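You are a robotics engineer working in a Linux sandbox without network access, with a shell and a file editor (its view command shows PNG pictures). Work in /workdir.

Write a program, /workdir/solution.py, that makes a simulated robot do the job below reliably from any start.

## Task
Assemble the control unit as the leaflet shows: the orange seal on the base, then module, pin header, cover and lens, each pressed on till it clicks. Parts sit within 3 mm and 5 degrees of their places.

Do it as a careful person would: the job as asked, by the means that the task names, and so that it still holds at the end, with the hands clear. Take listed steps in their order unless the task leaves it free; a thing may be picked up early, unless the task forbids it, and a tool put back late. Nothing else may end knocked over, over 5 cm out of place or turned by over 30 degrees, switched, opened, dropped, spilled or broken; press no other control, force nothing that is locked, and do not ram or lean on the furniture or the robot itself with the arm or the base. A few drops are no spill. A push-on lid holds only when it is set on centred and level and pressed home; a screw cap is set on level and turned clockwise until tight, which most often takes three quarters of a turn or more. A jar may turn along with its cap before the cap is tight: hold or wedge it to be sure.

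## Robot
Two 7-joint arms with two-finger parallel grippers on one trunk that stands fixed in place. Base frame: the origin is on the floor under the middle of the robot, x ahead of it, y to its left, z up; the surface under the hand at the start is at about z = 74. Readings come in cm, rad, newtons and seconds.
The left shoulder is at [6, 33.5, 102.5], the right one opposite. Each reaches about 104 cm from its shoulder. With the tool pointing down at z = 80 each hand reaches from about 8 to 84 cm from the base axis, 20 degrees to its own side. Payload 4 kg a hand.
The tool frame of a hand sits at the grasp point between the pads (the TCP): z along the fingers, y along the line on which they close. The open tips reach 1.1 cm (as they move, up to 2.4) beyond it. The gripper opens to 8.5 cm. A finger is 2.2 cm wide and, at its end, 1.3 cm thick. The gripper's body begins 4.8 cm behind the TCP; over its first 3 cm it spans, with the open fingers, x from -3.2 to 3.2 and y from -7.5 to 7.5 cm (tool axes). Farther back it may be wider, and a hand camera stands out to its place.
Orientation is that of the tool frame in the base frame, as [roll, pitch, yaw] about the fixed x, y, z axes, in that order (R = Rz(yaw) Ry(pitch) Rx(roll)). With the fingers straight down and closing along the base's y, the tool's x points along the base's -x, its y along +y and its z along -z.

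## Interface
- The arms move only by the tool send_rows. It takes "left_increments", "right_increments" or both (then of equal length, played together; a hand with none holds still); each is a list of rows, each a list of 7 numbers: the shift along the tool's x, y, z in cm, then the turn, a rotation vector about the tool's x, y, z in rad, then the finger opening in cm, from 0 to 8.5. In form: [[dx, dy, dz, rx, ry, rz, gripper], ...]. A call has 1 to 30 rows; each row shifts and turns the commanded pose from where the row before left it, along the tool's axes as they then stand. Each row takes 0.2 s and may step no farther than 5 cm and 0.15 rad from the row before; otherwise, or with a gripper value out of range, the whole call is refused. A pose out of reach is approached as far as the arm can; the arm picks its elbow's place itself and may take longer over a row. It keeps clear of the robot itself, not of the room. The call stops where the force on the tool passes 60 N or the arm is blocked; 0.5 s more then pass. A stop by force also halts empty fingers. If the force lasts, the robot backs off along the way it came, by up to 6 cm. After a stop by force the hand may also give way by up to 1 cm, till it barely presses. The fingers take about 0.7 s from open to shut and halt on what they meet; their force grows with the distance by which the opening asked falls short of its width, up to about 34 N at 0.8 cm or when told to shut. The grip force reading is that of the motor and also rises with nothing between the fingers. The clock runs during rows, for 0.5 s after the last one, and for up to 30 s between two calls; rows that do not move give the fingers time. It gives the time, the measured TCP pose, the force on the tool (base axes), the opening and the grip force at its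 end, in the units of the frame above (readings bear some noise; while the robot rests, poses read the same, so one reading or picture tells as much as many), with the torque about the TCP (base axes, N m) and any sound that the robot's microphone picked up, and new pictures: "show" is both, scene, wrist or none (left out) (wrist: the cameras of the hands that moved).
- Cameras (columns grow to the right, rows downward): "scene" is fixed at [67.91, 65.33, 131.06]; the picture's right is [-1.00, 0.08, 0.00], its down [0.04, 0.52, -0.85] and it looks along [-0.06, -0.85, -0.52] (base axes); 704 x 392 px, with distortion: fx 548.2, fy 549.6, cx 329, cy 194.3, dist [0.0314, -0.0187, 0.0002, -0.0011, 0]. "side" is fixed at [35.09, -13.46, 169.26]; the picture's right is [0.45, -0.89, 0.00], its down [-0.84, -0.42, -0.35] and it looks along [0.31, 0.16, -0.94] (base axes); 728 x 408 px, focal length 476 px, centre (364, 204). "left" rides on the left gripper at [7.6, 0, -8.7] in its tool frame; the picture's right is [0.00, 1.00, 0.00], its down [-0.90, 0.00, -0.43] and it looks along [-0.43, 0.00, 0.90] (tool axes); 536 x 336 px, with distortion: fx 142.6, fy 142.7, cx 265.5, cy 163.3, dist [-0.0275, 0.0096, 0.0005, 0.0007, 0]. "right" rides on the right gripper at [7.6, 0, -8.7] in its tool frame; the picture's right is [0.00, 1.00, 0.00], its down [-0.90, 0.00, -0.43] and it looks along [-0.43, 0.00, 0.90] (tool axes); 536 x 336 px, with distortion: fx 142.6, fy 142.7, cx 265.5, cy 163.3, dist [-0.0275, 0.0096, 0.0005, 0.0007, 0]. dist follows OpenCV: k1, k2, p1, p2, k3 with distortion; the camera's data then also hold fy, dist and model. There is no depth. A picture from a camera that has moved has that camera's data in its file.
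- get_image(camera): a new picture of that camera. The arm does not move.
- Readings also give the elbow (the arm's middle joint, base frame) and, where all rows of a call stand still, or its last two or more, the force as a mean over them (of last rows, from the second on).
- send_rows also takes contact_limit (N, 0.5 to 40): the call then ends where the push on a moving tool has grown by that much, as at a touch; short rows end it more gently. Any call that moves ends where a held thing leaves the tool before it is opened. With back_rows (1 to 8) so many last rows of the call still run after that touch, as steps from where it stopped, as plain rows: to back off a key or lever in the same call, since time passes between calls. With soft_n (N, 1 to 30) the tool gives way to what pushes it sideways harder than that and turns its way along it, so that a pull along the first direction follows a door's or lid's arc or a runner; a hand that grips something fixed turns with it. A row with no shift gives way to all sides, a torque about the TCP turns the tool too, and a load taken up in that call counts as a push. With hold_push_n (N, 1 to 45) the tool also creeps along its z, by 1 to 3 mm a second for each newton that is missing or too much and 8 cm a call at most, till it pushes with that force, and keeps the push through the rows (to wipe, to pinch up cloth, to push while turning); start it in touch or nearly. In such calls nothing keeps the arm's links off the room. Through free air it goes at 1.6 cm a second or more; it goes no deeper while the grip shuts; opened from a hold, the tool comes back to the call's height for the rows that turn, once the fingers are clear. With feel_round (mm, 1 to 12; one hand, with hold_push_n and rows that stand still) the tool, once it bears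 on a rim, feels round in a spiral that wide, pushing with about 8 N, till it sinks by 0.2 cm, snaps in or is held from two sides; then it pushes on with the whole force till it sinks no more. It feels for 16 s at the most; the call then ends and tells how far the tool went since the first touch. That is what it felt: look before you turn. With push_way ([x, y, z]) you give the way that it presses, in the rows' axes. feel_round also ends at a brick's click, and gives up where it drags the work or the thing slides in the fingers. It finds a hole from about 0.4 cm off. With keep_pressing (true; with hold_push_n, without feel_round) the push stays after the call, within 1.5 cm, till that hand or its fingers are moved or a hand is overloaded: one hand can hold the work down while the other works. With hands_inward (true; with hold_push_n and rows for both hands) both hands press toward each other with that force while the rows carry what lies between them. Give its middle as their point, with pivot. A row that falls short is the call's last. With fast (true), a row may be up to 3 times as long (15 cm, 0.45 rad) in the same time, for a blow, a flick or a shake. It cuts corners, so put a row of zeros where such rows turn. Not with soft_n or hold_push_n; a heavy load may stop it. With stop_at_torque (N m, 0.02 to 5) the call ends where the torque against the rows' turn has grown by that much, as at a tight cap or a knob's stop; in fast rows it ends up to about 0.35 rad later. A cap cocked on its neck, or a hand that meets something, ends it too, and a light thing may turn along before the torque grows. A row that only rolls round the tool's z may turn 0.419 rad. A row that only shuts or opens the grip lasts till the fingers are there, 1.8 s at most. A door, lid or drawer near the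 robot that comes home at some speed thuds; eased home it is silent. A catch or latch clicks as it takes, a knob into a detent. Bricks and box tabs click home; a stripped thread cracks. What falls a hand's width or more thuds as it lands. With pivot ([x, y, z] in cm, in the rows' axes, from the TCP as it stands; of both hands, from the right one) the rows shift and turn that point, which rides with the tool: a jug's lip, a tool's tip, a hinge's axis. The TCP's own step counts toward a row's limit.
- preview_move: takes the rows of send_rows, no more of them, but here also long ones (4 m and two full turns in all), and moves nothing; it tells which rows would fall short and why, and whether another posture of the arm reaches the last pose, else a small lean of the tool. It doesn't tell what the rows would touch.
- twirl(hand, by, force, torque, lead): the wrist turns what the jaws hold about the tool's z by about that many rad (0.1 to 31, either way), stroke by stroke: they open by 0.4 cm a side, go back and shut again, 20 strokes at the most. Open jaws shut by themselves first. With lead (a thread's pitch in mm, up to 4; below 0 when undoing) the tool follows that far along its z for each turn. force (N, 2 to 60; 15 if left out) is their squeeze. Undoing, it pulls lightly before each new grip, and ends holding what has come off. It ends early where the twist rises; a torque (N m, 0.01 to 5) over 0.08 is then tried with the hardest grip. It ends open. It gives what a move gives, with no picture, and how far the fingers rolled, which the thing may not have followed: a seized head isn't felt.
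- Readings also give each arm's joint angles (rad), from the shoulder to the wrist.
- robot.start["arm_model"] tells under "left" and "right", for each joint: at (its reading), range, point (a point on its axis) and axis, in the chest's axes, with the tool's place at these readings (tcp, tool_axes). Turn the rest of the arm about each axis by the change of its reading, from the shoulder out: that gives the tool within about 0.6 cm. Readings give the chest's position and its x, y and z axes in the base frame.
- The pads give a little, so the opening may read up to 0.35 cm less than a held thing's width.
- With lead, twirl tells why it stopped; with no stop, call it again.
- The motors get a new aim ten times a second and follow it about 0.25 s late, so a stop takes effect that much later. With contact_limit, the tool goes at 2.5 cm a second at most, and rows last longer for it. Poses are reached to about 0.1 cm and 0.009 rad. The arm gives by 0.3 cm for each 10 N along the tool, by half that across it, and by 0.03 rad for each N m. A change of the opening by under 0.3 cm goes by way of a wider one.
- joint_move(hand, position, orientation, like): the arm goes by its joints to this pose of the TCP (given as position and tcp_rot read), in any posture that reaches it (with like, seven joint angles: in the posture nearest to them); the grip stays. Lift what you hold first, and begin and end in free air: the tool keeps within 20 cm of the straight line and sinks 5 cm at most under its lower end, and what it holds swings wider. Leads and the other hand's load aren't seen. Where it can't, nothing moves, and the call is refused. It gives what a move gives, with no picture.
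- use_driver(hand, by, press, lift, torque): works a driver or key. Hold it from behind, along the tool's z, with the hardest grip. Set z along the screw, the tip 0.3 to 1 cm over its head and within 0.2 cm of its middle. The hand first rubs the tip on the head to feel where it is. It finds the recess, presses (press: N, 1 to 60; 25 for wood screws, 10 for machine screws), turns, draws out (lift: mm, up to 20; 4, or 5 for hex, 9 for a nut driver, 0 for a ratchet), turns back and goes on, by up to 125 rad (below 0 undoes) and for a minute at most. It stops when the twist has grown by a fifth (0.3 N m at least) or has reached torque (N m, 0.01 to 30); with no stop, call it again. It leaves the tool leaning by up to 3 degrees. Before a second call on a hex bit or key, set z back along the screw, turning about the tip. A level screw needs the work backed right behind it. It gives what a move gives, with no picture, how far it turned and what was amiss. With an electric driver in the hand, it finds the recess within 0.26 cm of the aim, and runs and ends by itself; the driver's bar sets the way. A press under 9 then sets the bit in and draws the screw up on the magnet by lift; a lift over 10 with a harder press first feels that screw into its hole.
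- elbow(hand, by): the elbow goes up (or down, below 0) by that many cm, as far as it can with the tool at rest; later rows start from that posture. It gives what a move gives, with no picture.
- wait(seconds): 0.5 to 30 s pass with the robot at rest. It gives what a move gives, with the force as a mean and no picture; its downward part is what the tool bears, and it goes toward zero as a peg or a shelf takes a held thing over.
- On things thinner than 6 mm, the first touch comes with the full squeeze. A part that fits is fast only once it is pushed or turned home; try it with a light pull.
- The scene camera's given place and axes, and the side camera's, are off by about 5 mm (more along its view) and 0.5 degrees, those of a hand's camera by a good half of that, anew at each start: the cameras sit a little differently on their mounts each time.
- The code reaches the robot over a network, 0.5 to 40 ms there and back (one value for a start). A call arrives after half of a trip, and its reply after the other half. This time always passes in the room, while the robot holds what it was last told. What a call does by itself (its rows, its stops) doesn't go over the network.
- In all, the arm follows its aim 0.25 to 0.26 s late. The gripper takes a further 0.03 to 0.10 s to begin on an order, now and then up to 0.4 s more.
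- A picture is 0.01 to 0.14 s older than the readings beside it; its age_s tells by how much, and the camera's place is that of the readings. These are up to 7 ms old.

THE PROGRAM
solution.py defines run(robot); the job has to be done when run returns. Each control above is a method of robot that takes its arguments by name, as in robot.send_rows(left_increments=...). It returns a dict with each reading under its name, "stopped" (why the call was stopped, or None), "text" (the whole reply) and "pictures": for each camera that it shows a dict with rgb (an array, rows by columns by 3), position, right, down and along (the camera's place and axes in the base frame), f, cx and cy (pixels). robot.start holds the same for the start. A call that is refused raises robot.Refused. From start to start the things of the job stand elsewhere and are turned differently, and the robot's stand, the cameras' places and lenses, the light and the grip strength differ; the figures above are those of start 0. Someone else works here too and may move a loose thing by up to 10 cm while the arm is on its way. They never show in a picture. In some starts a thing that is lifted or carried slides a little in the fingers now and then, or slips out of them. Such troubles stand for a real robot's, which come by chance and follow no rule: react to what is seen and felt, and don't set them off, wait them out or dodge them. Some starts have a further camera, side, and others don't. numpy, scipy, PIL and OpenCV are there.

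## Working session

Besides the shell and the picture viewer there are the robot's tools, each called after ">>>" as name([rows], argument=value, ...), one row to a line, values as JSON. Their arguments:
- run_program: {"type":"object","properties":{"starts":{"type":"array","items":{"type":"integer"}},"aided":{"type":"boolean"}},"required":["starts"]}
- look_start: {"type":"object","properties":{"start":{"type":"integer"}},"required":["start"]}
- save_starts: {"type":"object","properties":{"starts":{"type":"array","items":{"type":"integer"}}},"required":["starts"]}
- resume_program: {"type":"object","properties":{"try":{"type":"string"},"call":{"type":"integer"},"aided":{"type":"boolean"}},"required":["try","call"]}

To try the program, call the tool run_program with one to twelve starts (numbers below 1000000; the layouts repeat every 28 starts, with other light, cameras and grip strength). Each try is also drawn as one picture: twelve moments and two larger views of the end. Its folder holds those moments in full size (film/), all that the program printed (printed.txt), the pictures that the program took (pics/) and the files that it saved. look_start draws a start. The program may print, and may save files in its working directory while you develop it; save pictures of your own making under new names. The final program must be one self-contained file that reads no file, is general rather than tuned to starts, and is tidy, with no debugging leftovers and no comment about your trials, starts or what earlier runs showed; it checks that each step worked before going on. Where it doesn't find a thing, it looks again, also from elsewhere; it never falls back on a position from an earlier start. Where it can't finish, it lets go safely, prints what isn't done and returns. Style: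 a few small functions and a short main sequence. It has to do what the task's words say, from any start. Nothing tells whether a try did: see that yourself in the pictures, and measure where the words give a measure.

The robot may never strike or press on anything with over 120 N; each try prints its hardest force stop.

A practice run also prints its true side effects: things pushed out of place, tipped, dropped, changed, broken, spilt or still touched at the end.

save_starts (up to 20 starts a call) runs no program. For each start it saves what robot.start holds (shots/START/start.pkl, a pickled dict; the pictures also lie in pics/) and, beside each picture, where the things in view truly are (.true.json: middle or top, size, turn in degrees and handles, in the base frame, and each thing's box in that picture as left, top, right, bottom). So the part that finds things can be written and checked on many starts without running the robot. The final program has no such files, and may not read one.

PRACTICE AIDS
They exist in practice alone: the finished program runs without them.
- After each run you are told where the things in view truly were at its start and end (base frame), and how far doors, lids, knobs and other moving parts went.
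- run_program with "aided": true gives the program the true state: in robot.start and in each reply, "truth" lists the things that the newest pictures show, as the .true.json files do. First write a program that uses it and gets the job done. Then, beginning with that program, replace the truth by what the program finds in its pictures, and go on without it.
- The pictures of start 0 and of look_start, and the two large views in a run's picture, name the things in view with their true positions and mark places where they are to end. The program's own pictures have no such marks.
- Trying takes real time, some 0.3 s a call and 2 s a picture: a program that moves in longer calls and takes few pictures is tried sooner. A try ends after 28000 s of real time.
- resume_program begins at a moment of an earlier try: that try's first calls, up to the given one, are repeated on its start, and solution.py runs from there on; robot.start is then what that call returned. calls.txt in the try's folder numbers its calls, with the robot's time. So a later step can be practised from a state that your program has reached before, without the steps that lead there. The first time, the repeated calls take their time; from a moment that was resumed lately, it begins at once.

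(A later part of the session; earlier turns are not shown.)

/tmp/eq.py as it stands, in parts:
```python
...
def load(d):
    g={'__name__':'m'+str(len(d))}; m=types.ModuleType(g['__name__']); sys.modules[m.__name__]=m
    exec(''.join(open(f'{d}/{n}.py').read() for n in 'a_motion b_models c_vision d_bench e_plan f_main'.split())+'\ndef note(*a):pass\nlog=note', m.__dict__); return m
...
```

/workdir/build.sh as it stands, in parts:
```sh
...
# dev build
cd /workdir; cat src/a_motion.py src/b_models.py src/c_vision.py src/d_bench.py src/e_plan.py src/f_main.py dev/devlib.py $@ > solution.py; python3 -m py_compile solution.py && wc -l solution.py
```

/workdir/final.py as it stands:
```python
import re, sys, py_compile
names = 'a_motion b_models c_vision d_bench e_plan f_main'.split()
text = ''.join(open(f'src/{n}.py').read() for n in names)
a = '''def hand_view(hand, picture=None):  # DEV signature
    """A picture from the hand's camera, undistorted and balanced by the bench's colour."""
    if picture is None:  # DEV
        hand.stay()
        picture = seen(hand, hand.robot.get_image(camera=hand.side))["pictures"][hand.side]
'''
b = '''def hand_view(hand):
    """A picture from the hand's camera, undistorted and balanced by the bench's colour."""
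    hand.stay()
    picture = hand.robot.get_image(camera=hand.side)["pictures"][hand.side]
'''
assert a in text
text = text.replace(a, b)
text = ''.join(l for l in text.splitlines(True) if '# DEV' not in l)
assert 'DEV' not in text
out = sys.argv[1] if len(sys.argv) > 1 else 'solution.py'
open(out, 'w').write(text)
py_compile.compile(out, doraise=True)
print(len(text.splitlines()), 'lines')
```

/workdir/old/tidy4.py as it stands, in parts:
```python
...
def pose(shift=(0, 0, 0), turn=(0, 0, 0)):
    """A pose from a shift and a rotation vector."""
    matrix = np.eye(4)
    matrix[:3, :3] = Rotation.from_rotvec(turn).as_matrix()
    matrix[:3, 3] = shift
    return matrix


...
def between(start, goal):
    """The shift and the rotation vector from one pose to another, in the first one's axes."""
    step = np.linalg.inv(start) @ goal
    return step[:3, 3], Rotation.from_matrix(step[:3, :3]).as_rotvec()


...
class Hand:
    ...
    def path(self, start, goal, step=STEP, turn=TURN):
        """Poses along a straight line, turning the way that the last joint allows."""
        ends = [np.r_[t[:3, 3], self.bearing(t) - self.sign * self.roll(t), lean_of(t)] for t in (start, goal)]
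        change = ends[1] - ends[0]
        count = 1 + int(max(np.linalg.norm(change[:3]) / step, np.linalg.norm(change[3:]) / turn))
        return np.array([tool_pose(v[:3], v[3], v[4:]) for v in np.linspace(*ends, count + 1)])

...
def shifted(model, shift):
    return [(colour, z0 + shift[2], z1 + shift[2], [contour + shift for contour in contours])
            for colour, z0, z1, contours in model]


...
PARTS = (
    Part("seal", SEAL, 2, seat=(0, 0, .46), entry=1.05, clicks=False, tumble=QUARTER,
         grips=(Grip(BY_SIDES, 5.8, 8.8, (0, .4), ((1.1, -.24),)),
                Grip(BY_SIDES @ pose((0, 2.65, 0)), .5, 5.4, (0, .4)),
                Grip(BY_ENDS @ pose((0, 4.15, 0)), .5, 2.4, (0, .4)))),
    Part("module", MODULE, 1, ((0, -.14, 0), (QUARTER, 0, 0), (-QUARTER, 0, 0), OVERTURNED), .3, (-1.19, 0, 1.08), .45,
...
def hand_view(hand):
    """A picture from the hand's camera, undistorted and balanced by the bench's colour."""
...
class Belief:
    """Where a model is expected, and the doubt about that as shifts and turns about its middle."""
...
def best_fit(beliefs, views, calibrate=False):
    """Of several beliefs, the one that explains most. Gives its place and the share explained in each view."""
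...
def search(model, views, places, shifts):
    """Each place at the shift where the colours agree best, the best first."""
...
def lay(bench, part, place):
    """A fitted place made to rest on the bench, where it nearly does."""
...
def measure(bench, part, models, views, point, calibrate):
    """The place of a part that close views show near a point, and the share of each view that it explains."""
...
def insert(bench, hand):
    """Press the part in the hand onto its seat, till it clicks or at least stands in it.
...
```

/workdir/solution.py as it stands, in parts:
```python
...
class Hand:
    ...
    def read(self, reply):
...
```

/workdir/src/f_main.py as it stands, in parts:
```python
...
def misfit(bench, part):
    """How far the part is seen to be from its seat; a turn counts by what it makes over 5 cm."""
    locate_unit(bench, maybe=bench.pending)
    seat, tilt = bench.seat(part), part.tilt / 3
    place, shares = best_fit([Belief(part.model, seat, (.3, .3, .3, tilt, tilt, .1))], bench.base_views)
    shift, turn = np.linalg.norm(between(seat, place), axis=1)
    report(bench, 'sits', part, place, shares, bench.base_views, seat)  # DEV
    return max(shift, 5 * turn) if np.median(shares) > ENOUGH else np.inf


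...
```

```bash
cd /workdir && cat src/c_vision.py
```

```text
# ---------------------------------------------------------------- seeing

SOFT = 0.8                  # the pictures' blur, in pixels
TRUST = 0.02                # how much a face's listed colour counts against the one seen
OUTLIER = 12                # the difference in colour from which a pixel counts less
MOUNT_DOUBT = np.array([.3, .3, .3, .006, .006, .006])      # how far a hand's camera may be shifted and turned
BENCH_HEIGHT = 74.0         # about; a touch tells more
FINE = 4                    # subpixels per pixel when a part is drawn


def blur(image, sigma):
    return cv2.GaussianBlur(image, (2 * int(2.5 * sigma + .5) + 1,) * 2, sigma)


def classify(rgb):
    """The colour class of each pixel of a balanced picture."""
    red, green, blue = np.moveaxis(blur(rgb, 0.6), -1, 0)
    total = red + green + blue + 1
    warmth, tint = (red - blue) / total, (green - (red + blue) / 2) / total
    return np.select([total < 90, tint > .035, (warmth > -.03) & (tint < -.28 * (warmth + .12) - .005), warmth > .02,
                      (warmth < -.17) & (tint < -.03), total < np.where(warmth < -.1, 190, 240), warmth < -.09],
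                     [DARK, GREEN, RED, ORANGE, BLUE, DARK, BENCH], LIGHT)


class View:
    """A pinhole camera with, for each colour, how much each pixel speaks for it (1) or against it (-1)."""

    def __init__(self, given, lens, hand=None):
        self.given, self.lens, self.hand = given, lens, hand
        self.rgb = self.hidden = self.evidence = None

    @property
    def camera(self):
        return self.given @ self.hand.mount if self.hand else self.given

    def project(self, points):
        local = apply(np.linalg.inv(self.camera), points) @ self.lens.T
        return local[..., :2] / np.maximum(local[..., 2:], 1e-3)

    def sample(self, image, points):
        """The image's values at points in space, NaN where these are out of sight."""
        column, row = np.moveaxis(np.clip(np.rint(self.project(points)), -1, 1e4).astype(int), -1, 0)
        inside = (column >= 0) & (column < image.shape[1]) & (row >= 0) & (row < image.shape[0])
        row, column = row * inside, column * inside
        values = image[row, column].astype(np.float32)
        values[~inside | self.hidden[row, column]] = np.nan
        return values


def behind_gripper(view):
    """The pixels whose rays meet the fingers, the gripper's body or what it holds."""
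    camera = np.linalg.inv(view.hand.tool) @ view.camera
    rows, columns = np.indices(view.rgb.shape[:2])
    rays = np.dstack([columns, rows, np.ones_like(rows)]) @ (camera[:3, :3] @ np.linalg.inv(view.lens)).T
    _, y, z = np.moveaxis(camera[:3, 3] + rays * ((1.2 - camera[0, 3]) / np.minimum(rays[..., :1], -1e-6)), -1, 0)
    return (z < -4.3) | ((z < 1.6) & (np.abs(y) > 2.9)) if view.hand.grip == WIDE else z < 5


def hand_view(hand, picture=None):  # DEV signature
    """A picture from the hand's camera, undistorted and balanced by the bench's colour."""
    if picture is None:  # DEV
        hand.stay()
        picture = seen(hand, hand.robot.get_image(camera=hand.side))["pictures"][hand.side]
    given = pose(picture["position"])
    given[:3, :3] = np.c_[picture["right"], picture["down"], picture["along"]]
    lens = np.array([[picture["f"], 0, picture["cx"]], [0, picture.get("fy", picture["f"]), picture["cy"]], [0, 0, 1]])
    view = View(given, lens, hand)
    view.rgb = np.float32(cv2.undistort(picture["rgb"], lens, np.array(picture.get("dist", np.zeros(5)))))
    view.hidden = behind_gripper(view) | (view.rgb.max(axis=2) == 0)
    middle = np.mgrid[52:78:1., -40:40:1., BENCH_HEIGHT:BENCH_HEIGHT + 1].reshape(3, -1).T
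    samples = view.sample(view.rgb, middle)
    if np.isfinite(samples[:, 0]).sum() > 300:
        hand.balance = COLOURS[BENCH] / np.nanmedian(samples, axis=0)
    view.rgb *= hand.balance
    view.classes = classify(view.rgb)
    view.evidence = np.float32([np.where(view.classes == colour, 1, -1) for colour in range(len(COLOURS))])
    return view


CELL = 0.25                 # of the map of the bench
GRID = np.moveaxis(np.mgrid[30:100:CELL, -60:60:CELL, 0:1], 0, -1)[:, :, 0]


def top_view(views, height):
    """The views merged into one from far above, true for things at this height."""
    layers = np.array([view.sample(view.classes, GRID + height * UP) for view in views])
    seen = np.maximum(np.isfinite(layers).sum(axis=0), 1)
    top = View(tool_pose(GRID[0, 0] + (height + 1e4) * UP, np.pi / 2), np.diag([1e4 / CELL, 1e4 / CELL, 1]))
    top.evidence = np.float32([2 * (layers == colour).sum(axis=0) / seen - 1 for colour in range(len(COLOURS))])
    return top


def cells(points):
    """The index of the grid cells under these points."""
    index = np.clip((points[..., :2] - GRID[0, 0, :2]) / CELL, 0, np.subtract(GRID.shape[:2], 1)).astype(int)
    return index[..., 0], index[..., 1]


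def distance_to(mask):
    return ndimage.distance_transform_edt(~mask) * CELL


def beyond_bench(bare):
    """Where the bench ends or the leaflet stands: the wide areas in which no bare bench was seen."""
    size = int(12 / CELL)
    return ndimage.maximum_filter(ndimage.uniform_filter(np.float32(bare), size) < .04, size + 2)


class Patch:
    """The piece of a view round a part, in which the part's model is drawn and compared."""

    def __init__(self, view, model, place, margin):
        self.view, self.model = view, model
        pixels = view.project(apply(place, corners(model)))
        size = np.array(view.evidence.shape[:0:-1])
        self.low = np.clip(pixels.min(axis=0) - margin, 0, size - 8).astype(int)
        high = np.clip(pixels.max(axis=0) + margin, self.low + 8, size).astype(int)
        self.box = np.s_[self.low[1]:high[1], self.low[0]:high[0]]
        self.shape = tuple(high - self.low)[::-1]
        self.colours = np.array([face[0] for face in model])
        contours = [contour for face in model for contour in face[3]]
        self.points = np.concatenate(contours)
        self.cuts = np.cumsum([len(contour) for contour in contours])[:-1]
        firsts = np.array([face[3][0][:3] for face in model])
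        self.origins, self.normals = firsts[:, 0], np.cross(firsts[:, 1] - firsts[:, 0], firsts[:, 2] - firsts[:, 1])

    def draw(self, place, fine):
        """The numbers of the faces in sight, and how much of each pixel each of them covers."""
        eye = (np.linalg.inv(place) @ self.view.camera)[:3, 3]
        pixels = (self.view.project(apply(place, self.points)) - self.low + .5) * fine - .5
        outlines = iter(np.split(np.rint(np.clip(pixels, -1e4, 1e4) * 16).astype(np.int32), self.cuts))
        polygons = [[next(outlines) for _ in face[3]] for face in self.model]
        facing = np.flatnonzero(np.sum((eye - self.origins) * self.normals, axis=1) > 0)
        image = np.zeros(np.multiply(self.shape, fine), np.uint8)
        for i in sorted(facing, key=lambda i: min(eye[2] - self.model[i][1], self.model[i][2] - eye[2])):
            cv2.fillPoly(image, polygons[i], int(i + 1), shift=4)
        faces = np.union1d(np.flatnonzero(cv2.calcHist([image], [0], None, [255], [1, 256])), facing[:1])
        masks = (cv2.compare(image, int(i + 1), cv2.CMP_EQ) for i in faces)
        cover = [cv2.resize(mask, self.shape[::-1], interpolation=cv2.INTER_AREA) for mask in masks]
        return faces, np.float32(cover) / 255

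    def layers(self, place):
        """How much of each pixel each of the model's colours covers, and the main colour."""
        faces, cover = self.draw(place, 2)
        layers = {colour: cover[self.colours[faces] == colour].sum(axis=0) for colour in set(self.colours[faces])}
        return layers, max(layers, key=lambda colour: layers[colour].sum())

    def colouring(self, place):
        """The share of the model on which the picture shows the right colour."""
        layers, _ = self.layers(place)
        right = sum(layer[self.view.classes[self.box] == colour].sum() for colour, layer in layers.items())
        return right / max(np.sum(list(layers.values())), 1)

    def agreement(self, place, shifts):
        """How well the picture's colours agree with the model's at each shift."""
        wanted, main = self.layers(place)
        inside = sum(wanted.values())
        wanted[main] -= .3 * (cv2.dilate(inside, np.ones((7, 7))) - inside)
        centre = apply(place, self.points).mean(axis=0)
        moves = self.view.project(centre + shifts) - self.view.project(centre[None])
        moves = np.rint(moves).clip(-500, 500).astype(int)
        first, size = moves.min(axis=0), np.ptp(moves, axis=0) + self.shape[::-1]
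        crop = np.c_[np.eye(2), -self.low - first]
        total = sum(cv2.matchTemplate(cv2.warpAffine(self.view.evidence[colour], crop, size), template, cv2.TM_CCORR)
                    for colour, template in wanted.items())
        return total[moves[:, 1] - first[1], moves[:, 0] - first[0]]

    def background(self, alpha, colour):
        """The picture with the part, and all that has its colour, filled in from around."""
        rgb = self.view.rgb[self.box]
        own = cv2.dilate(np.uint8(self.view.classes[self.box] == colour), np.ones((3, 3)))
        known = np.float32((cv2.dilate(alpha, np.ones((3, 3))) < .1) & (own == 0))[..., None]
        filled = COLOURS[BENCH]
        for sigma in (8, 3, 1.2):
            filled = (blur(rgb * known, sigma) + .02 * filled) / (blur(known, sigma)[..., None] + .02)
        return np.where(known > 0, rgb, filled)

    def flow(self, place, faces, cover):
        """How each pixel's column and row change with each small shift and turn of the part."""
        camera = np.linalg.inv(place) @ self.view.camera
        eye, lens = camera[:3, 3], self.view.lens @ camera[:3, :3].T
        rows, columns = np.mgrid[self.box]
        rays = np.float32(np.dstack([columns, rows, np.ones_like(rows)]) @ np.linalg.inv(lens).T)
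        depth = 1e-4 * np.linalg.norm(eye)
        for i, share in zip(faces, cover):
            extent = (self.model[i][3][0] - eye) @ lens[2]
            plane = (self.origins[i] - eye) @ self.normals[i] / np.minimum(rays @ self.normals[i], -1e-9)
            depth = depth + share * np.clip(plane, extent.min(), extent.max())
        depth = (depth / (cover.sum(axis=0) + 1e-4))[..., None]
        shifts = [(lens[axis] - pixels[..., None] * lens[2]) / depth for axis, pixels in enumerate((columns, rows))]
        points = eye + rays * depth
        return np.float32([np.moveaxis(np.dstack([shift, np.cross(points, shift)]), -1, 0) for shift in shifts])

    def equations(self, place, sigma):
        """The normal equations for a small step of the part, and the mismatch with and without the part.

        Each face takes the colour that the picture shows there; only detail of about the blur's size counts.
        """
        def band(image):
            return (blur(image, sigma) - blur(image, 2 + 2 * sigma)).reshape(-1, *image.shape[2:])

        faces, cover = self.draw(place, FINE)
        cover = np.array([blur(face, SOFT) for face in cover])
        rgb, alpha, palette = self.view.rgb[self.box], cover.sum(axis=0), COLOURS[self.colours[faces]]
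        background = self.background(alpha, self.colours[faces[cover.sum(axis=(1, 2)).argmax()]])
        soft = blur(background, SOFT)
        design = np.array([band(face) for face in cover])
        solver = np.float32(np.linalg.inv(design @ design.T + TRUST * sigma ** 3 * np.eye(len(faces)))) @ design
        rest = band(rgb - soft * (1 - alpha[..., None]))
        palette = palette + solver @ (rest - design.T @ palette)
        error, layer = rest - design.T @ palette, np.tensordot(cover, palette, (0, 0))
        edges = [np.gradient(layer, axis=axis) - soft * np.gradient(alpha, axis=axis)[..., None] for axis in (1, 0)]
        across, down = self.flow(place, faces, cover)[..., None]
        slopes = np.array([band(change) for change in -across * edges[0] - down * edges[1]])
        slopes -= design.T @ (solver @ slopes)
        size, bare = (np.sum(values ** 2, axis=1) / OUTLIER ** 2 for values in (error, band(rgb - soft)))
        weighted = (slopes / (1 + size)[:, None]).reshape(6, -1) / 30 ** 2
        mismatch = [np.log1p(size).sum(), np.log1p(bare).sum()]
        return weighted @ slopes.reshape(6, -1).T, weighted @ error.ravel(), mismatch


def adjoint(matrix):
    """Carries a small step (shift, turn) from the axes of a pose into those of its parent."""
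    rotation = matrix[:3, :3]
    return np.block([[rotation, np.cross(matrix[:3, 3], rotation.T).T], [np.zeros((3, 3)), rotation]])


@dataclass
class Belief:
    """Where a model is expected, and the doubt about that as shifts and turns about its middle."""
    model: list
    place: np.ndarray
    doubt: tuple


def refine(belief, views, place, blurs, calibrate=False):
    """Move a model till it matches the views. Gives its place, and each view's mismatch with and without it.

    With calibrate, the mount of the camera that took the views is corrected as well.
    """
    hand, frame, inverse = views[0].hand, pose(middle_of(belief.model, belief.place)), np.linalg.inv
    prior = np.diag(1 / np.square(np.r_[belief.doubt, MOUNT_DOUBT * (1 if calibrate else 1e-4)]))
    patches = [Patch(view, belief.model, place, 12) for view in views]
    for sigma in blurs:
        mount = hand.mount if calibrate else np.eye(4)
        strayed = between(frame, place @ inverse(belief.place) @ frame) + between(np.eye(4), mount)
        matrix, vector, mismatch = prior, -prior @ np.concatenate(strayed), []
        for patch in patches:
            square, pull, cost = patch.equations(place, sigma)
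            chain = np.c_[adjoint(inverse(place) @ frame), -adjoint(inverse(place) @ patch.view.camera)]
            matrix, vector, mismatch = matrix + chain.T @ square @ chain, vector + chain.T @ pull, mismatch + [cost]
        step = np.linalg.solve(matrix, vector)
        place = frame @ pose(step[:3], step[3:6]) @ inverse(frame) @ place
        if calibrate:
            hand.mount = hand.mount @ pose(step[6:9], step[9:])
    return place, np.array(mismatch)


def best_fit(beliefs, views, calibrate=False):
    """Of several beliefs, the one that explains most. Gives its place and the share explained in each view."""
    fits = []
    for belief in beliefs:
        place, mismatch = refine(belief, views, belief.place, (3, 2, 2, 1.3))
        colours = sum(Patch(view, belief.model, place, 4).agreement(place, np.zeros((1, 3)))[0] for view in views)
        fits.append((np.diff(mismatch).sum() + colours, place, belief))
    _, place, belief = max(fits, key=lambda fit: fit[0])
    if calibrate:
        place, _ = refine(belief, views, belief.place, (4, 4, 3, 3, 2, 1.3), calibrate)
    place, mismatch = refine(belief, views, place, (1, 1, 1), calibrate)
    coloured = np.mean([Patch(view, belief.model, place, 4).colouring(place) for view in views]) > .5
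    return place, coloured * (1 - mismatch[:, 0] / np.maximum(mismatch[:, 1], 1))


def search(model, views, places, shifts):
    """Each place at the shift where the colours agree best, the best first."""
    found = []
    for place in places:
        scores = sum(Patch(view, model, place, 4).agreement(place, shifts) for view in views)
        found.append((scores.max(), pose(shifts[scores.argmax()]) @ place))
    return [place for _, place in sorted(found, key=lambda entry: -entry[0])]


def middle_of(model, place):
    points = corners(model)
    return apply(place, (points.min(axis=0) + points.max(axis=0))[None] / 2)[0]


def turned(model, place, turn):
    """A place turned about the model's middle."""
    middle = middle_of(model, place)
    return pose(middle, turn) @ pose(-middle) @ place


def resting(model, point, turn, headings=np.radians(np.arange(0, 360, 15))):
    """Poses of a model that lies on a point after a turn, one for each heading."""
    lying = pose(turn=turn)
    foot = np.r_[middle_of(model, lying)[:2], apply(lying, corners(model))[:, 2].min()]
    return [pose(point, heading * UP) @ pose(-foot) @ lying for heading in headings]
```

```bash
cd /workdir && cat > dev/sealsits.py <<'E'
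import glob,re,numpy as np
np.set_printoptions(precision=2,suppress=True,linewidth=170)
rows=[]
for f in sorted(glob.glob('runs/*/log.txt')):
    run=f.split('/')[1]
    if int(run[:3])<20: continue
    for l in open(f):
        s=re.sub(r'\s+',' ',l.strip()).replace('[ ','[').replace(' ]',']')
        if s.startswith('sits seal'):
            v=[np.array(x.split(),float) for x in re.findall(r'\[(.*?)\]',s)]
            if len(v)<5: continue
            at,sh,err,d,t=v; tilt=int(re.search(r'true tilt (\d+)',s).group(1))
            rows.append((run,np.median(sh),at[2]-err[2],tilt,d,t,err))
home=[r for r in rows if abs(r[2]-74.66)<.06 and r[3]<=1 and r[1]>.3]
print(len(rows),len(home))
D=np.array([r[4] for r in home]);T=np.array([r[5] for r in home])
print('mean',D.mean(0),T.mean(0),'sd',D.std(0),T.std(0))
print('shift pct',np.percentile(np.linalg.norm(D,axis=1),[50,75,90,95,99,100]),'turn',np.percentile(np.linalg.norm(T,axis=1),[50,75,90,95,99,100]))
for r in sorted(home,key=lambda r:-np.linalg.norm(r[4]))[:8]: print('home',r)
for r in rows:
    if not any(r is h for h in home) and r[1]>.2: print('OTHER',r[0],'%.2f z %.2f'%(r[1],r[2]),r[3],r[4],r[5],r[6])
E
python3 dev/sealsits.py
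cat > dev/r7003.py <<'E'
import json, sys, numpy as np, cv2
sys.path.insert(0,'/workdir')
import importlib.util
spec=importlib.util.spec_from_file_location('S', '/workdir/old/tidy4.py'); S=importlib.util.module_from_spec(spec); sys.modules['S']=S; spec.loader.exec_module(S)
np.set_printoptions(precision=2, suppress=True, linewidth=170)
D='/workdir/runs/054_start7003/pics/'
CAM=np.eye(4); CAM[:3,3]=(7.6,0,-8.7); CAM[:3,:3]=np.c_[[0,1,0],[-.903,0,-.43],[-.43,0,.903]]
class R:
    def get_image(s,camera): return {'pictures':{camera:s.pic}}
class H:
    side='right'; mount=np.eye(4); balance=1; grip=8.5; robot=R(); task=None
    def stay(s): pass
def view(h,n):
    j=json.load(open(D+f'{n:03d}_{h.side}.json')); j['rgb']=cv2.imread(D+f'{n:03d}_{h.side}.png')[...,::-1].copy()
    h.robot.pic=j; g=S.pose(j['position']); g[:3,:3]=np.c_[j['right'],j['down'],j['along']]
    h.tool=g@np.linalg.inv(CAM)
    return S.hand_view(h)
class B: height=74.0
b=B(); pt=np.array([45.8,-23.9,74]); P=S.PARTS[0]
for side,cal,sets in (('right',(62,66,69),((121,124,128),(131,134,138))),('left',(50,54,57),((143,147,150),))):
    h=H(); h.side=side
    place,sh=S.measure(b,S.HOUSING,[S.BASE],[view(h,n) for n in cal],pt,True); print(side,'base',place[:3,3],sh,S.between(np.eye(4),h.mount))
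    for ns in sets:
        vs=[view(h,n) for n in ns]
        for models in ([S.BASE],[S.BASE+S.shifted(P.model,P.seat)],[S.BASE,S.BASE+S.shifted(P.model,P.seat)]):
            base,sh=S.measure(b,S.HOUSING,models,vs,pt,False); base=S.lay(b,S.HOUSING,base); seat=base@S.pose(P.seat)
            p,s2=S.best_fit([S.Belief(P.model,seat,(.3,.3,.3,.1,.1,.1))],vs); d=S.between(seat,p)
            print(' ',len(models),len(models[0]),base[:3,3],sh,'seal',d[0],np.degrees(d[1]),s2)
E
python3 dev/r7003.py
```

```text
255 140
mean [-0.    0.    0.05] [ 0.16 -0.1  -0.03] sd [0.05 0.05 0.03] [0.78 0.69 0.2 ]
shift pct [0.09 0.1  0.12 0.13 0.15 0.15] turn [0.89 1.27 1.65 1.98 2.14 2.24]
home ('052_start9', np.float64(0.7), np.float64(74.7), 0, array([-0.06,  0.08,  0.11]), array([-0.9, -0.1, -0.1]), array([0.04, 0.05, 0.05]))
home ('053_start6', np.float64(0.63), np.float64(74.7), 0, array([-0.08,  0.03,  0.12]), array([-0.1,  0.6, -0.2]), array([ 0.1 , -0.06,  0.08]))
home ('050_start5', np.float64(0.6), np.float64(74.7), 0, array([0.08, 0.08, 0.09]), array([ 0.1, -0.2, -0. ]), array([0.01, 0.01, 0.05]))
home ('020_start16', np.float64(0.71), np.float64(74.7), 0, array([-0.08,  0.06,  0.1 ]), array([-0.9,  0.8,  0.1]), array([-0.07, -0.02,  0.06]))
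home ('021_start19', np.float64(0.64), np.float64(74.7), 0, array([-0.03, -0.09,  0.1 ]), array([ 0.4,  0.4, -0.1]), array([-0.01,  0.06,  0.03]))
home ('023_start25', np.float64(0.68), np.float64(74.7), 0, array([-0.01,  0.09,  0.1 ]), array([-1.1,  0.1, -0.1]), array([-0.01,  0.06,  0.06]))
home ('027_start1024', np.float64(0.63), np.float64(74.7), 0, array([0.02, 0.03, 0.13]), array([-0.5,  0.8,  0.2]), array([-0.02,  0.14,  0.08]))
home ('034_start29019', np.float64(0.7), np.float64(74.7), 0, array([-0.07, -0.05,  0.1 ]), array([0.6, 0.7, 0. ]), array([0.03, 0.12, 0.08]))
OTHER 020_start1 0.60 z 74.90 9 [0.01 0.05 0.04] [-0.2 -0.4  0. ] [ -2.38 -31.39  -0.19]
OTHER 020_start17 0.60 z 74.20 0 [-0.05  0.04  0.05] [-1.5 -0.4 -0.2] [ -2.2  -47.07   0.51]
OTHER 020_start3 0.66 z 74.20 0 [-0.   -0.03  0.08] [ 1.8 -1.1 -0.1] [ -4.03 -49.7    0.53]
OTHER 027_start1029 0.73 z 75.20 5 [0.14 0.18 0.46] [-4.8  2.3 -0.2] [-0.05  0.13 -0.11]
OTHER 029_start2000 0.67 z 75.00 6 [-0.05 -0.12  0.29] [ 5.4 -0.4 -0. ] [-0.01  0.06 -0.05]
OTHER 034_start64004 0.70 z 75.20 6 [0.19 0.18 0.48] [-4.7  2.4 -0.2] [-0.08 -0.11 -0.06]
OTHER 043_start4009 0.66 z 75.00 3 [ 0.12 -0.    0.3 ] [0.3 2.4 0.2] [-0.07  0.06 -0.04]
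OTHER 051_start120 0.70 z 75.00 3 [ 0.07 -0.    0.26] [ 0.7  2.3 -0.1] [ 0.05 -0.06 -0.06]
right base [ 45.8  -23.96  74.  ] [0.49 0.82 0.8 ] (array([ 0.25,  0.29, -0.51]), array([-0.  ,  0.01,  0.  ]))
  1 35 [ 45.86 -23.9   74.  ] [0.49 0.49 0.47] seal [-0.01 -0.07  0.08] [ 2.01 -1.09 -0.43] [0.72 0.68 0.65]
  1 45 [ 45.86 -23.91  74.  ] [0.67 0.71 0.69] seal [-0.01 -0.06  0.08] [ 2.01 -1.12 -0.36] [0.73 0.69 0.64]
  2 35 [ 45.86 -23.91  74.  ] [0.67 0.71 0.69] seal [-0.01 -0.06  0.08] [ 2.01 -1.12 -0.36] [0.73 0.69 0.64]
  1 35 [ 45.86 -23.9   74.  ] [0.47 0.5  0.48] seal [ 0.02 -0.06  0.09] [ 1.97 -0.94 -0.41] [0.63 0.67 0.74]
  1 45 [ 45.86 -23.91  74.  ] [0.69 0.7  0.68] seal [ 0.01 -0.06  0.09] [ 1.97 -1.03 -0.36] [0.63 0.68 0.74]
  2 35 [ 45.86 -23.91  74.  ] [0.69 0.7  0.68] seal [ 0.01 -0.06  0.09] [ 1.97 -1.03 -0.36] [0.63 0.68 0.74]
left base [ 45.87 -23.91  74.  ] [0.72 0.75 0.81] (array([0.06, 0.18, 0.41]), array([-0.01,  0.  ,  0.  ]))
  1 35 [ 45.97 -23.88  74.  ] [0.48 0.43 0.45] seal [-0.02 -0.03  0.03] [ 0.05 -1.13 -0.46] [0.72 0.6  0.63]
  1 45 [ 45.97 -23.88  74.  ] [0.72 0.75 0.8 ] seal [-0.02 -0.03  0.03] [ 0.02 -1.08 -0.39] [0.72 0.6  0.63]
  2 35 [ 45.97 -23.88  74.  ] [0.72 0.75 0.8 ] seal [-0.02 -0.03  0.03] [ 0.02 -1.08 -0.39] [0.72 0.6  0.63]
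```

View /workdir/runs/054_start7009/film.png

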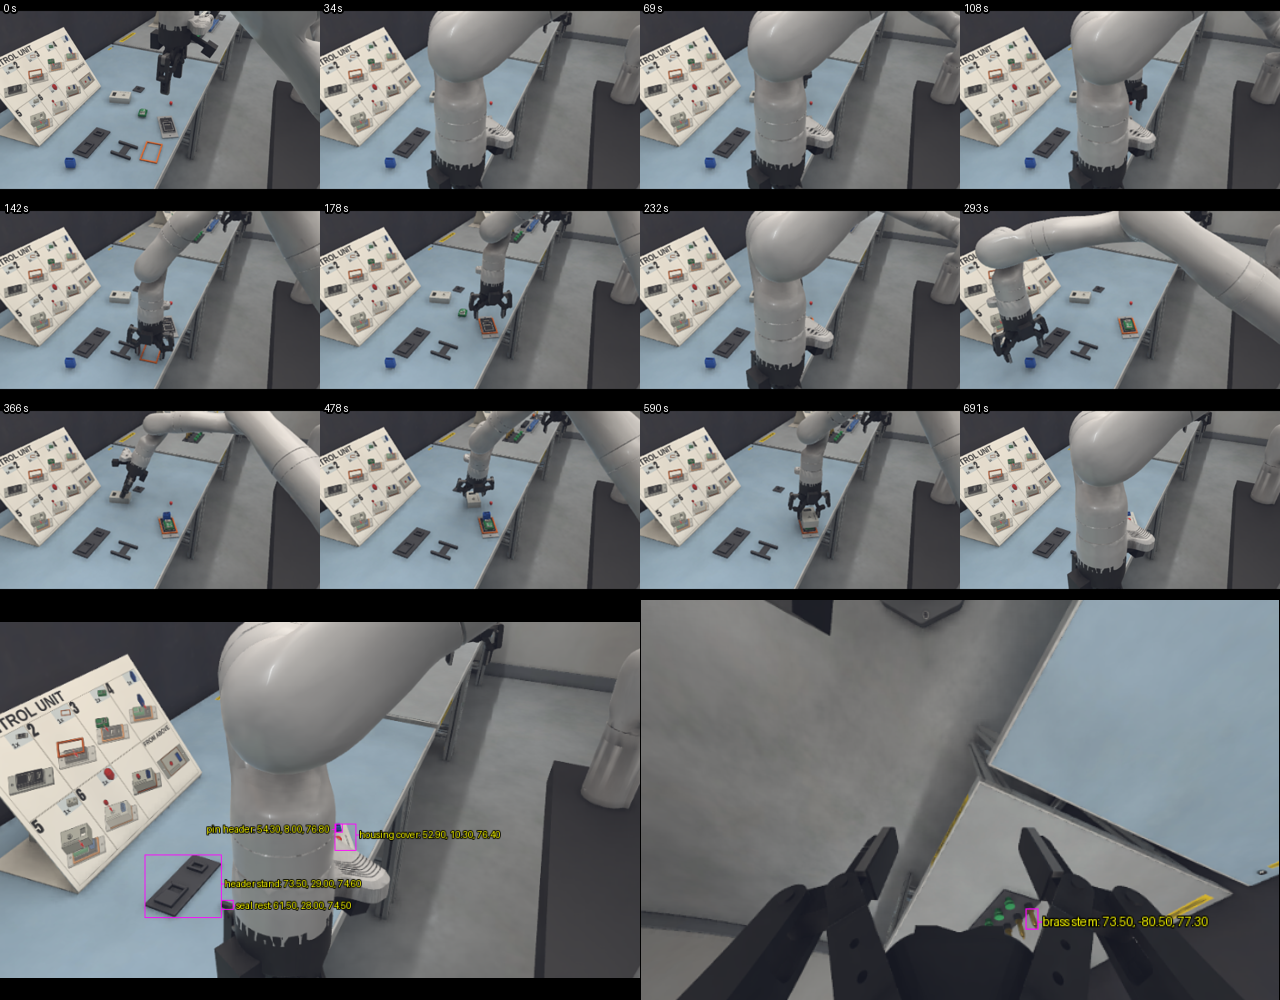

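```bash
cd /workdir && for s in 7008 7009; do ls runs/054_start$s/pics | grep png | sed 's/.png//' | tr '\n' ' '; echo; done; grep -l "does not go home" runs/04[5-9]*/printed.txt runs/05*/printed.txt
```

```text
000_left 000_right 000_scene 000_side 002_left 004_right 011_left 015_left 018_left 023_right 027_right 030_right 035_left 046_left 050_left 053_left 058_right 062_right 066_right 071_left 075_left 078_left 083_left 111_right 115_right 118_right 122_right 125_right 129_right 133_right 154_right 173_right 177_right 180_right 185_left 188_left 191_left 197_left 221_left 244_right 248_right 251_right 256_right 277_right 299_right 302_right 305_right 311_left 314_left 317_left 320_left 342_left 368_left 393_left 425_right 429_right 432_right 435_right 438_right 441_right 446_right 466_right 498_right 501_right 505_right 509_right 533_right 537_right 540_right 543_right 546_right 549_right 552_right 555_right 558_right 563_left 566_left 569_left 573_right 576_right 579_right 585_left 588_left 591_left 595_left 622_right 625_right 628_right 632_left 636_left 639_left 643_left 646_left 649_left 653_right 656_right 659_right 665_left 695_right 699_right 702_right 705_right 708_right 711_right 716_left 719_left 722_left 725_left 744_left 
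000_left 000_right 000_scene 000_side 002_left 004_right 012_left 016_left 019_left 024_right 028_right 031_right 036_right 048_left 052_left 055_left 061_right 064_right 068_right 073_left 077_left 080_left 085_left 101_left 123_left 126_left 130_left 133_left 137_left 140_left 146_right 149_right 152_right 156_right 181_right 201_left 205_left 208_left 212_left 228_left 248_left 251_left 254_left 258_left 282_left 305_left 327_left 358_left 361_left 364_left 369_right 372_right 375_right 381_left 384_left 387_left 390_left 415_left 449_right 453_right 456_right 461_left 464_left 467_left 470_left 483_left 
runs/048_start6007/printed.txt
runs/054_start7008/printed.txt
runs/054_start7009/printed.txt
```

```bash
cd /workdir && python3 - <<'E'
import cv2,numpy as np
ims=[]
for s,fs in ((7009,['258_left','282_left','305_left','327_left','415_left']),(7008,['320_left','342_left','368_left','393_left','466_right'])):
  row=[]
  for f in fs:
    im=cv2.imread(f'runs/054_start{s}/pics/'+f+'.png'); h,w=im.shape[:2]
    c=im[60:300,160:370]; c=cv2.resize(c,None,fx=1.7,fy=1.7,interpolation=cv2.INTER_CUBIC); cv2.putText(c,f'{s} '+f,(5,20),0,.7,(0,255,255),2); row.append(c)
  ims.append(np.hstack(row))
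cv2.imwrite('pics/mcover.png',np.vstack(ims))
E
```

```text
(no output)
```

View /workdir/pics/mcover.png

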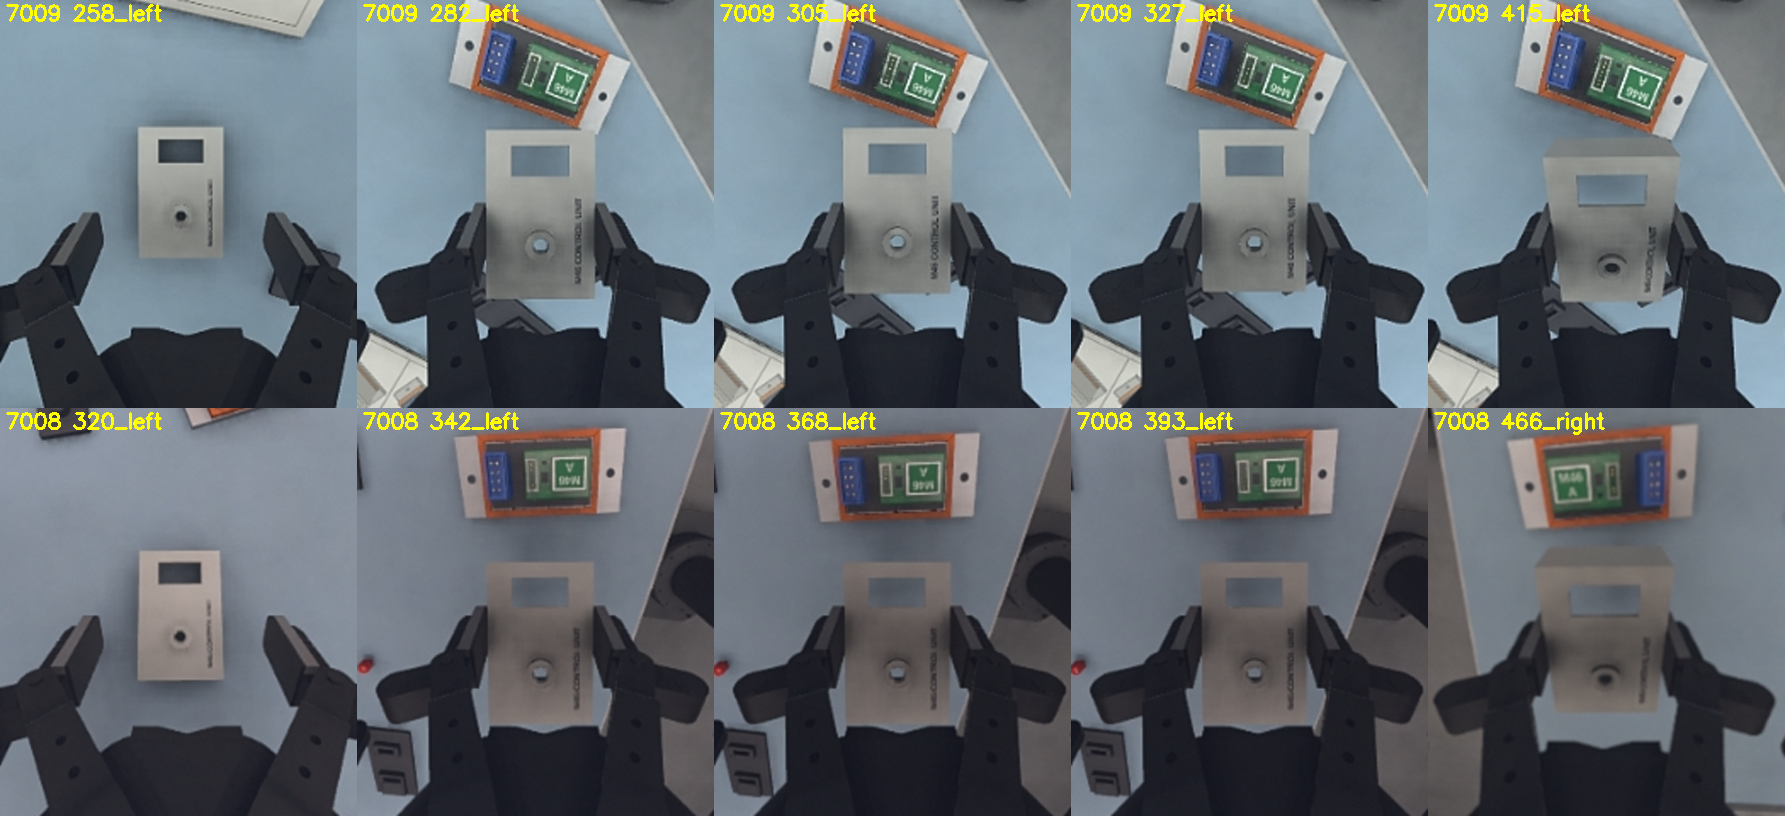

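```bash
cd /workdir && python3 - <<'E'
p='src/f_main.py'; s=open(p).read()
s=s.replace("a turn counts by what it makes over 5 cm.","a turn counts by what it makes at the unit's edge.")
s=s.replace("return max(shift, 5 * turn) if","return max(shift, 2.9 * turn) if")
open(p,'w').write(s)
E
grep -n -A8 "^def misfit" src/f_main.py; python3 final.py && cp src/*.py old/w10/ && cp solution.py old/tidy5.py && diff old/tidy4.py old/tidy5.py; awk 'length>120' solution.py | wc -l
```

```text
163:def misfit(bench, part):
164-    """How far the part is seen to be from its seat; a turn counts by what it makes at the unit's edge."""
165-    locate_unit(bench, maybe=bench.pending)
166-    seat, tilt = bench.seat(part), part.tilt / 3
167-    place, shares = best_fit([Belief(part.model, seat, (.3, .3, .3, tilt, tilt, .1))], bench.base_views)
168-    shift, turn = np.linalg.norm(between(seat, place), axis=1)
169-    report(bench, 'sits', part, place, shares, bench.base_views, seat)  # DEV
170-    return max(shift, 2.9 * turn) if np.median(shares) > ENOUGH else np.inf
171-
1332 lines
1231c1231
<     """How far the part is seen to be from its seat; a turn counts by what it makes over 5 cm."""
---
>     """How far the part is seen to be from its seat; a turn counts by what it makes at the unit's edge."""
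1236c1236
<     return max(shift, 5 * turn) if np.median(shares) > ENOUGH else np.inf
---
>     return max(shift, 2.9 * turn) if np.median(shares) > ENOUGH else np.inf
0
```

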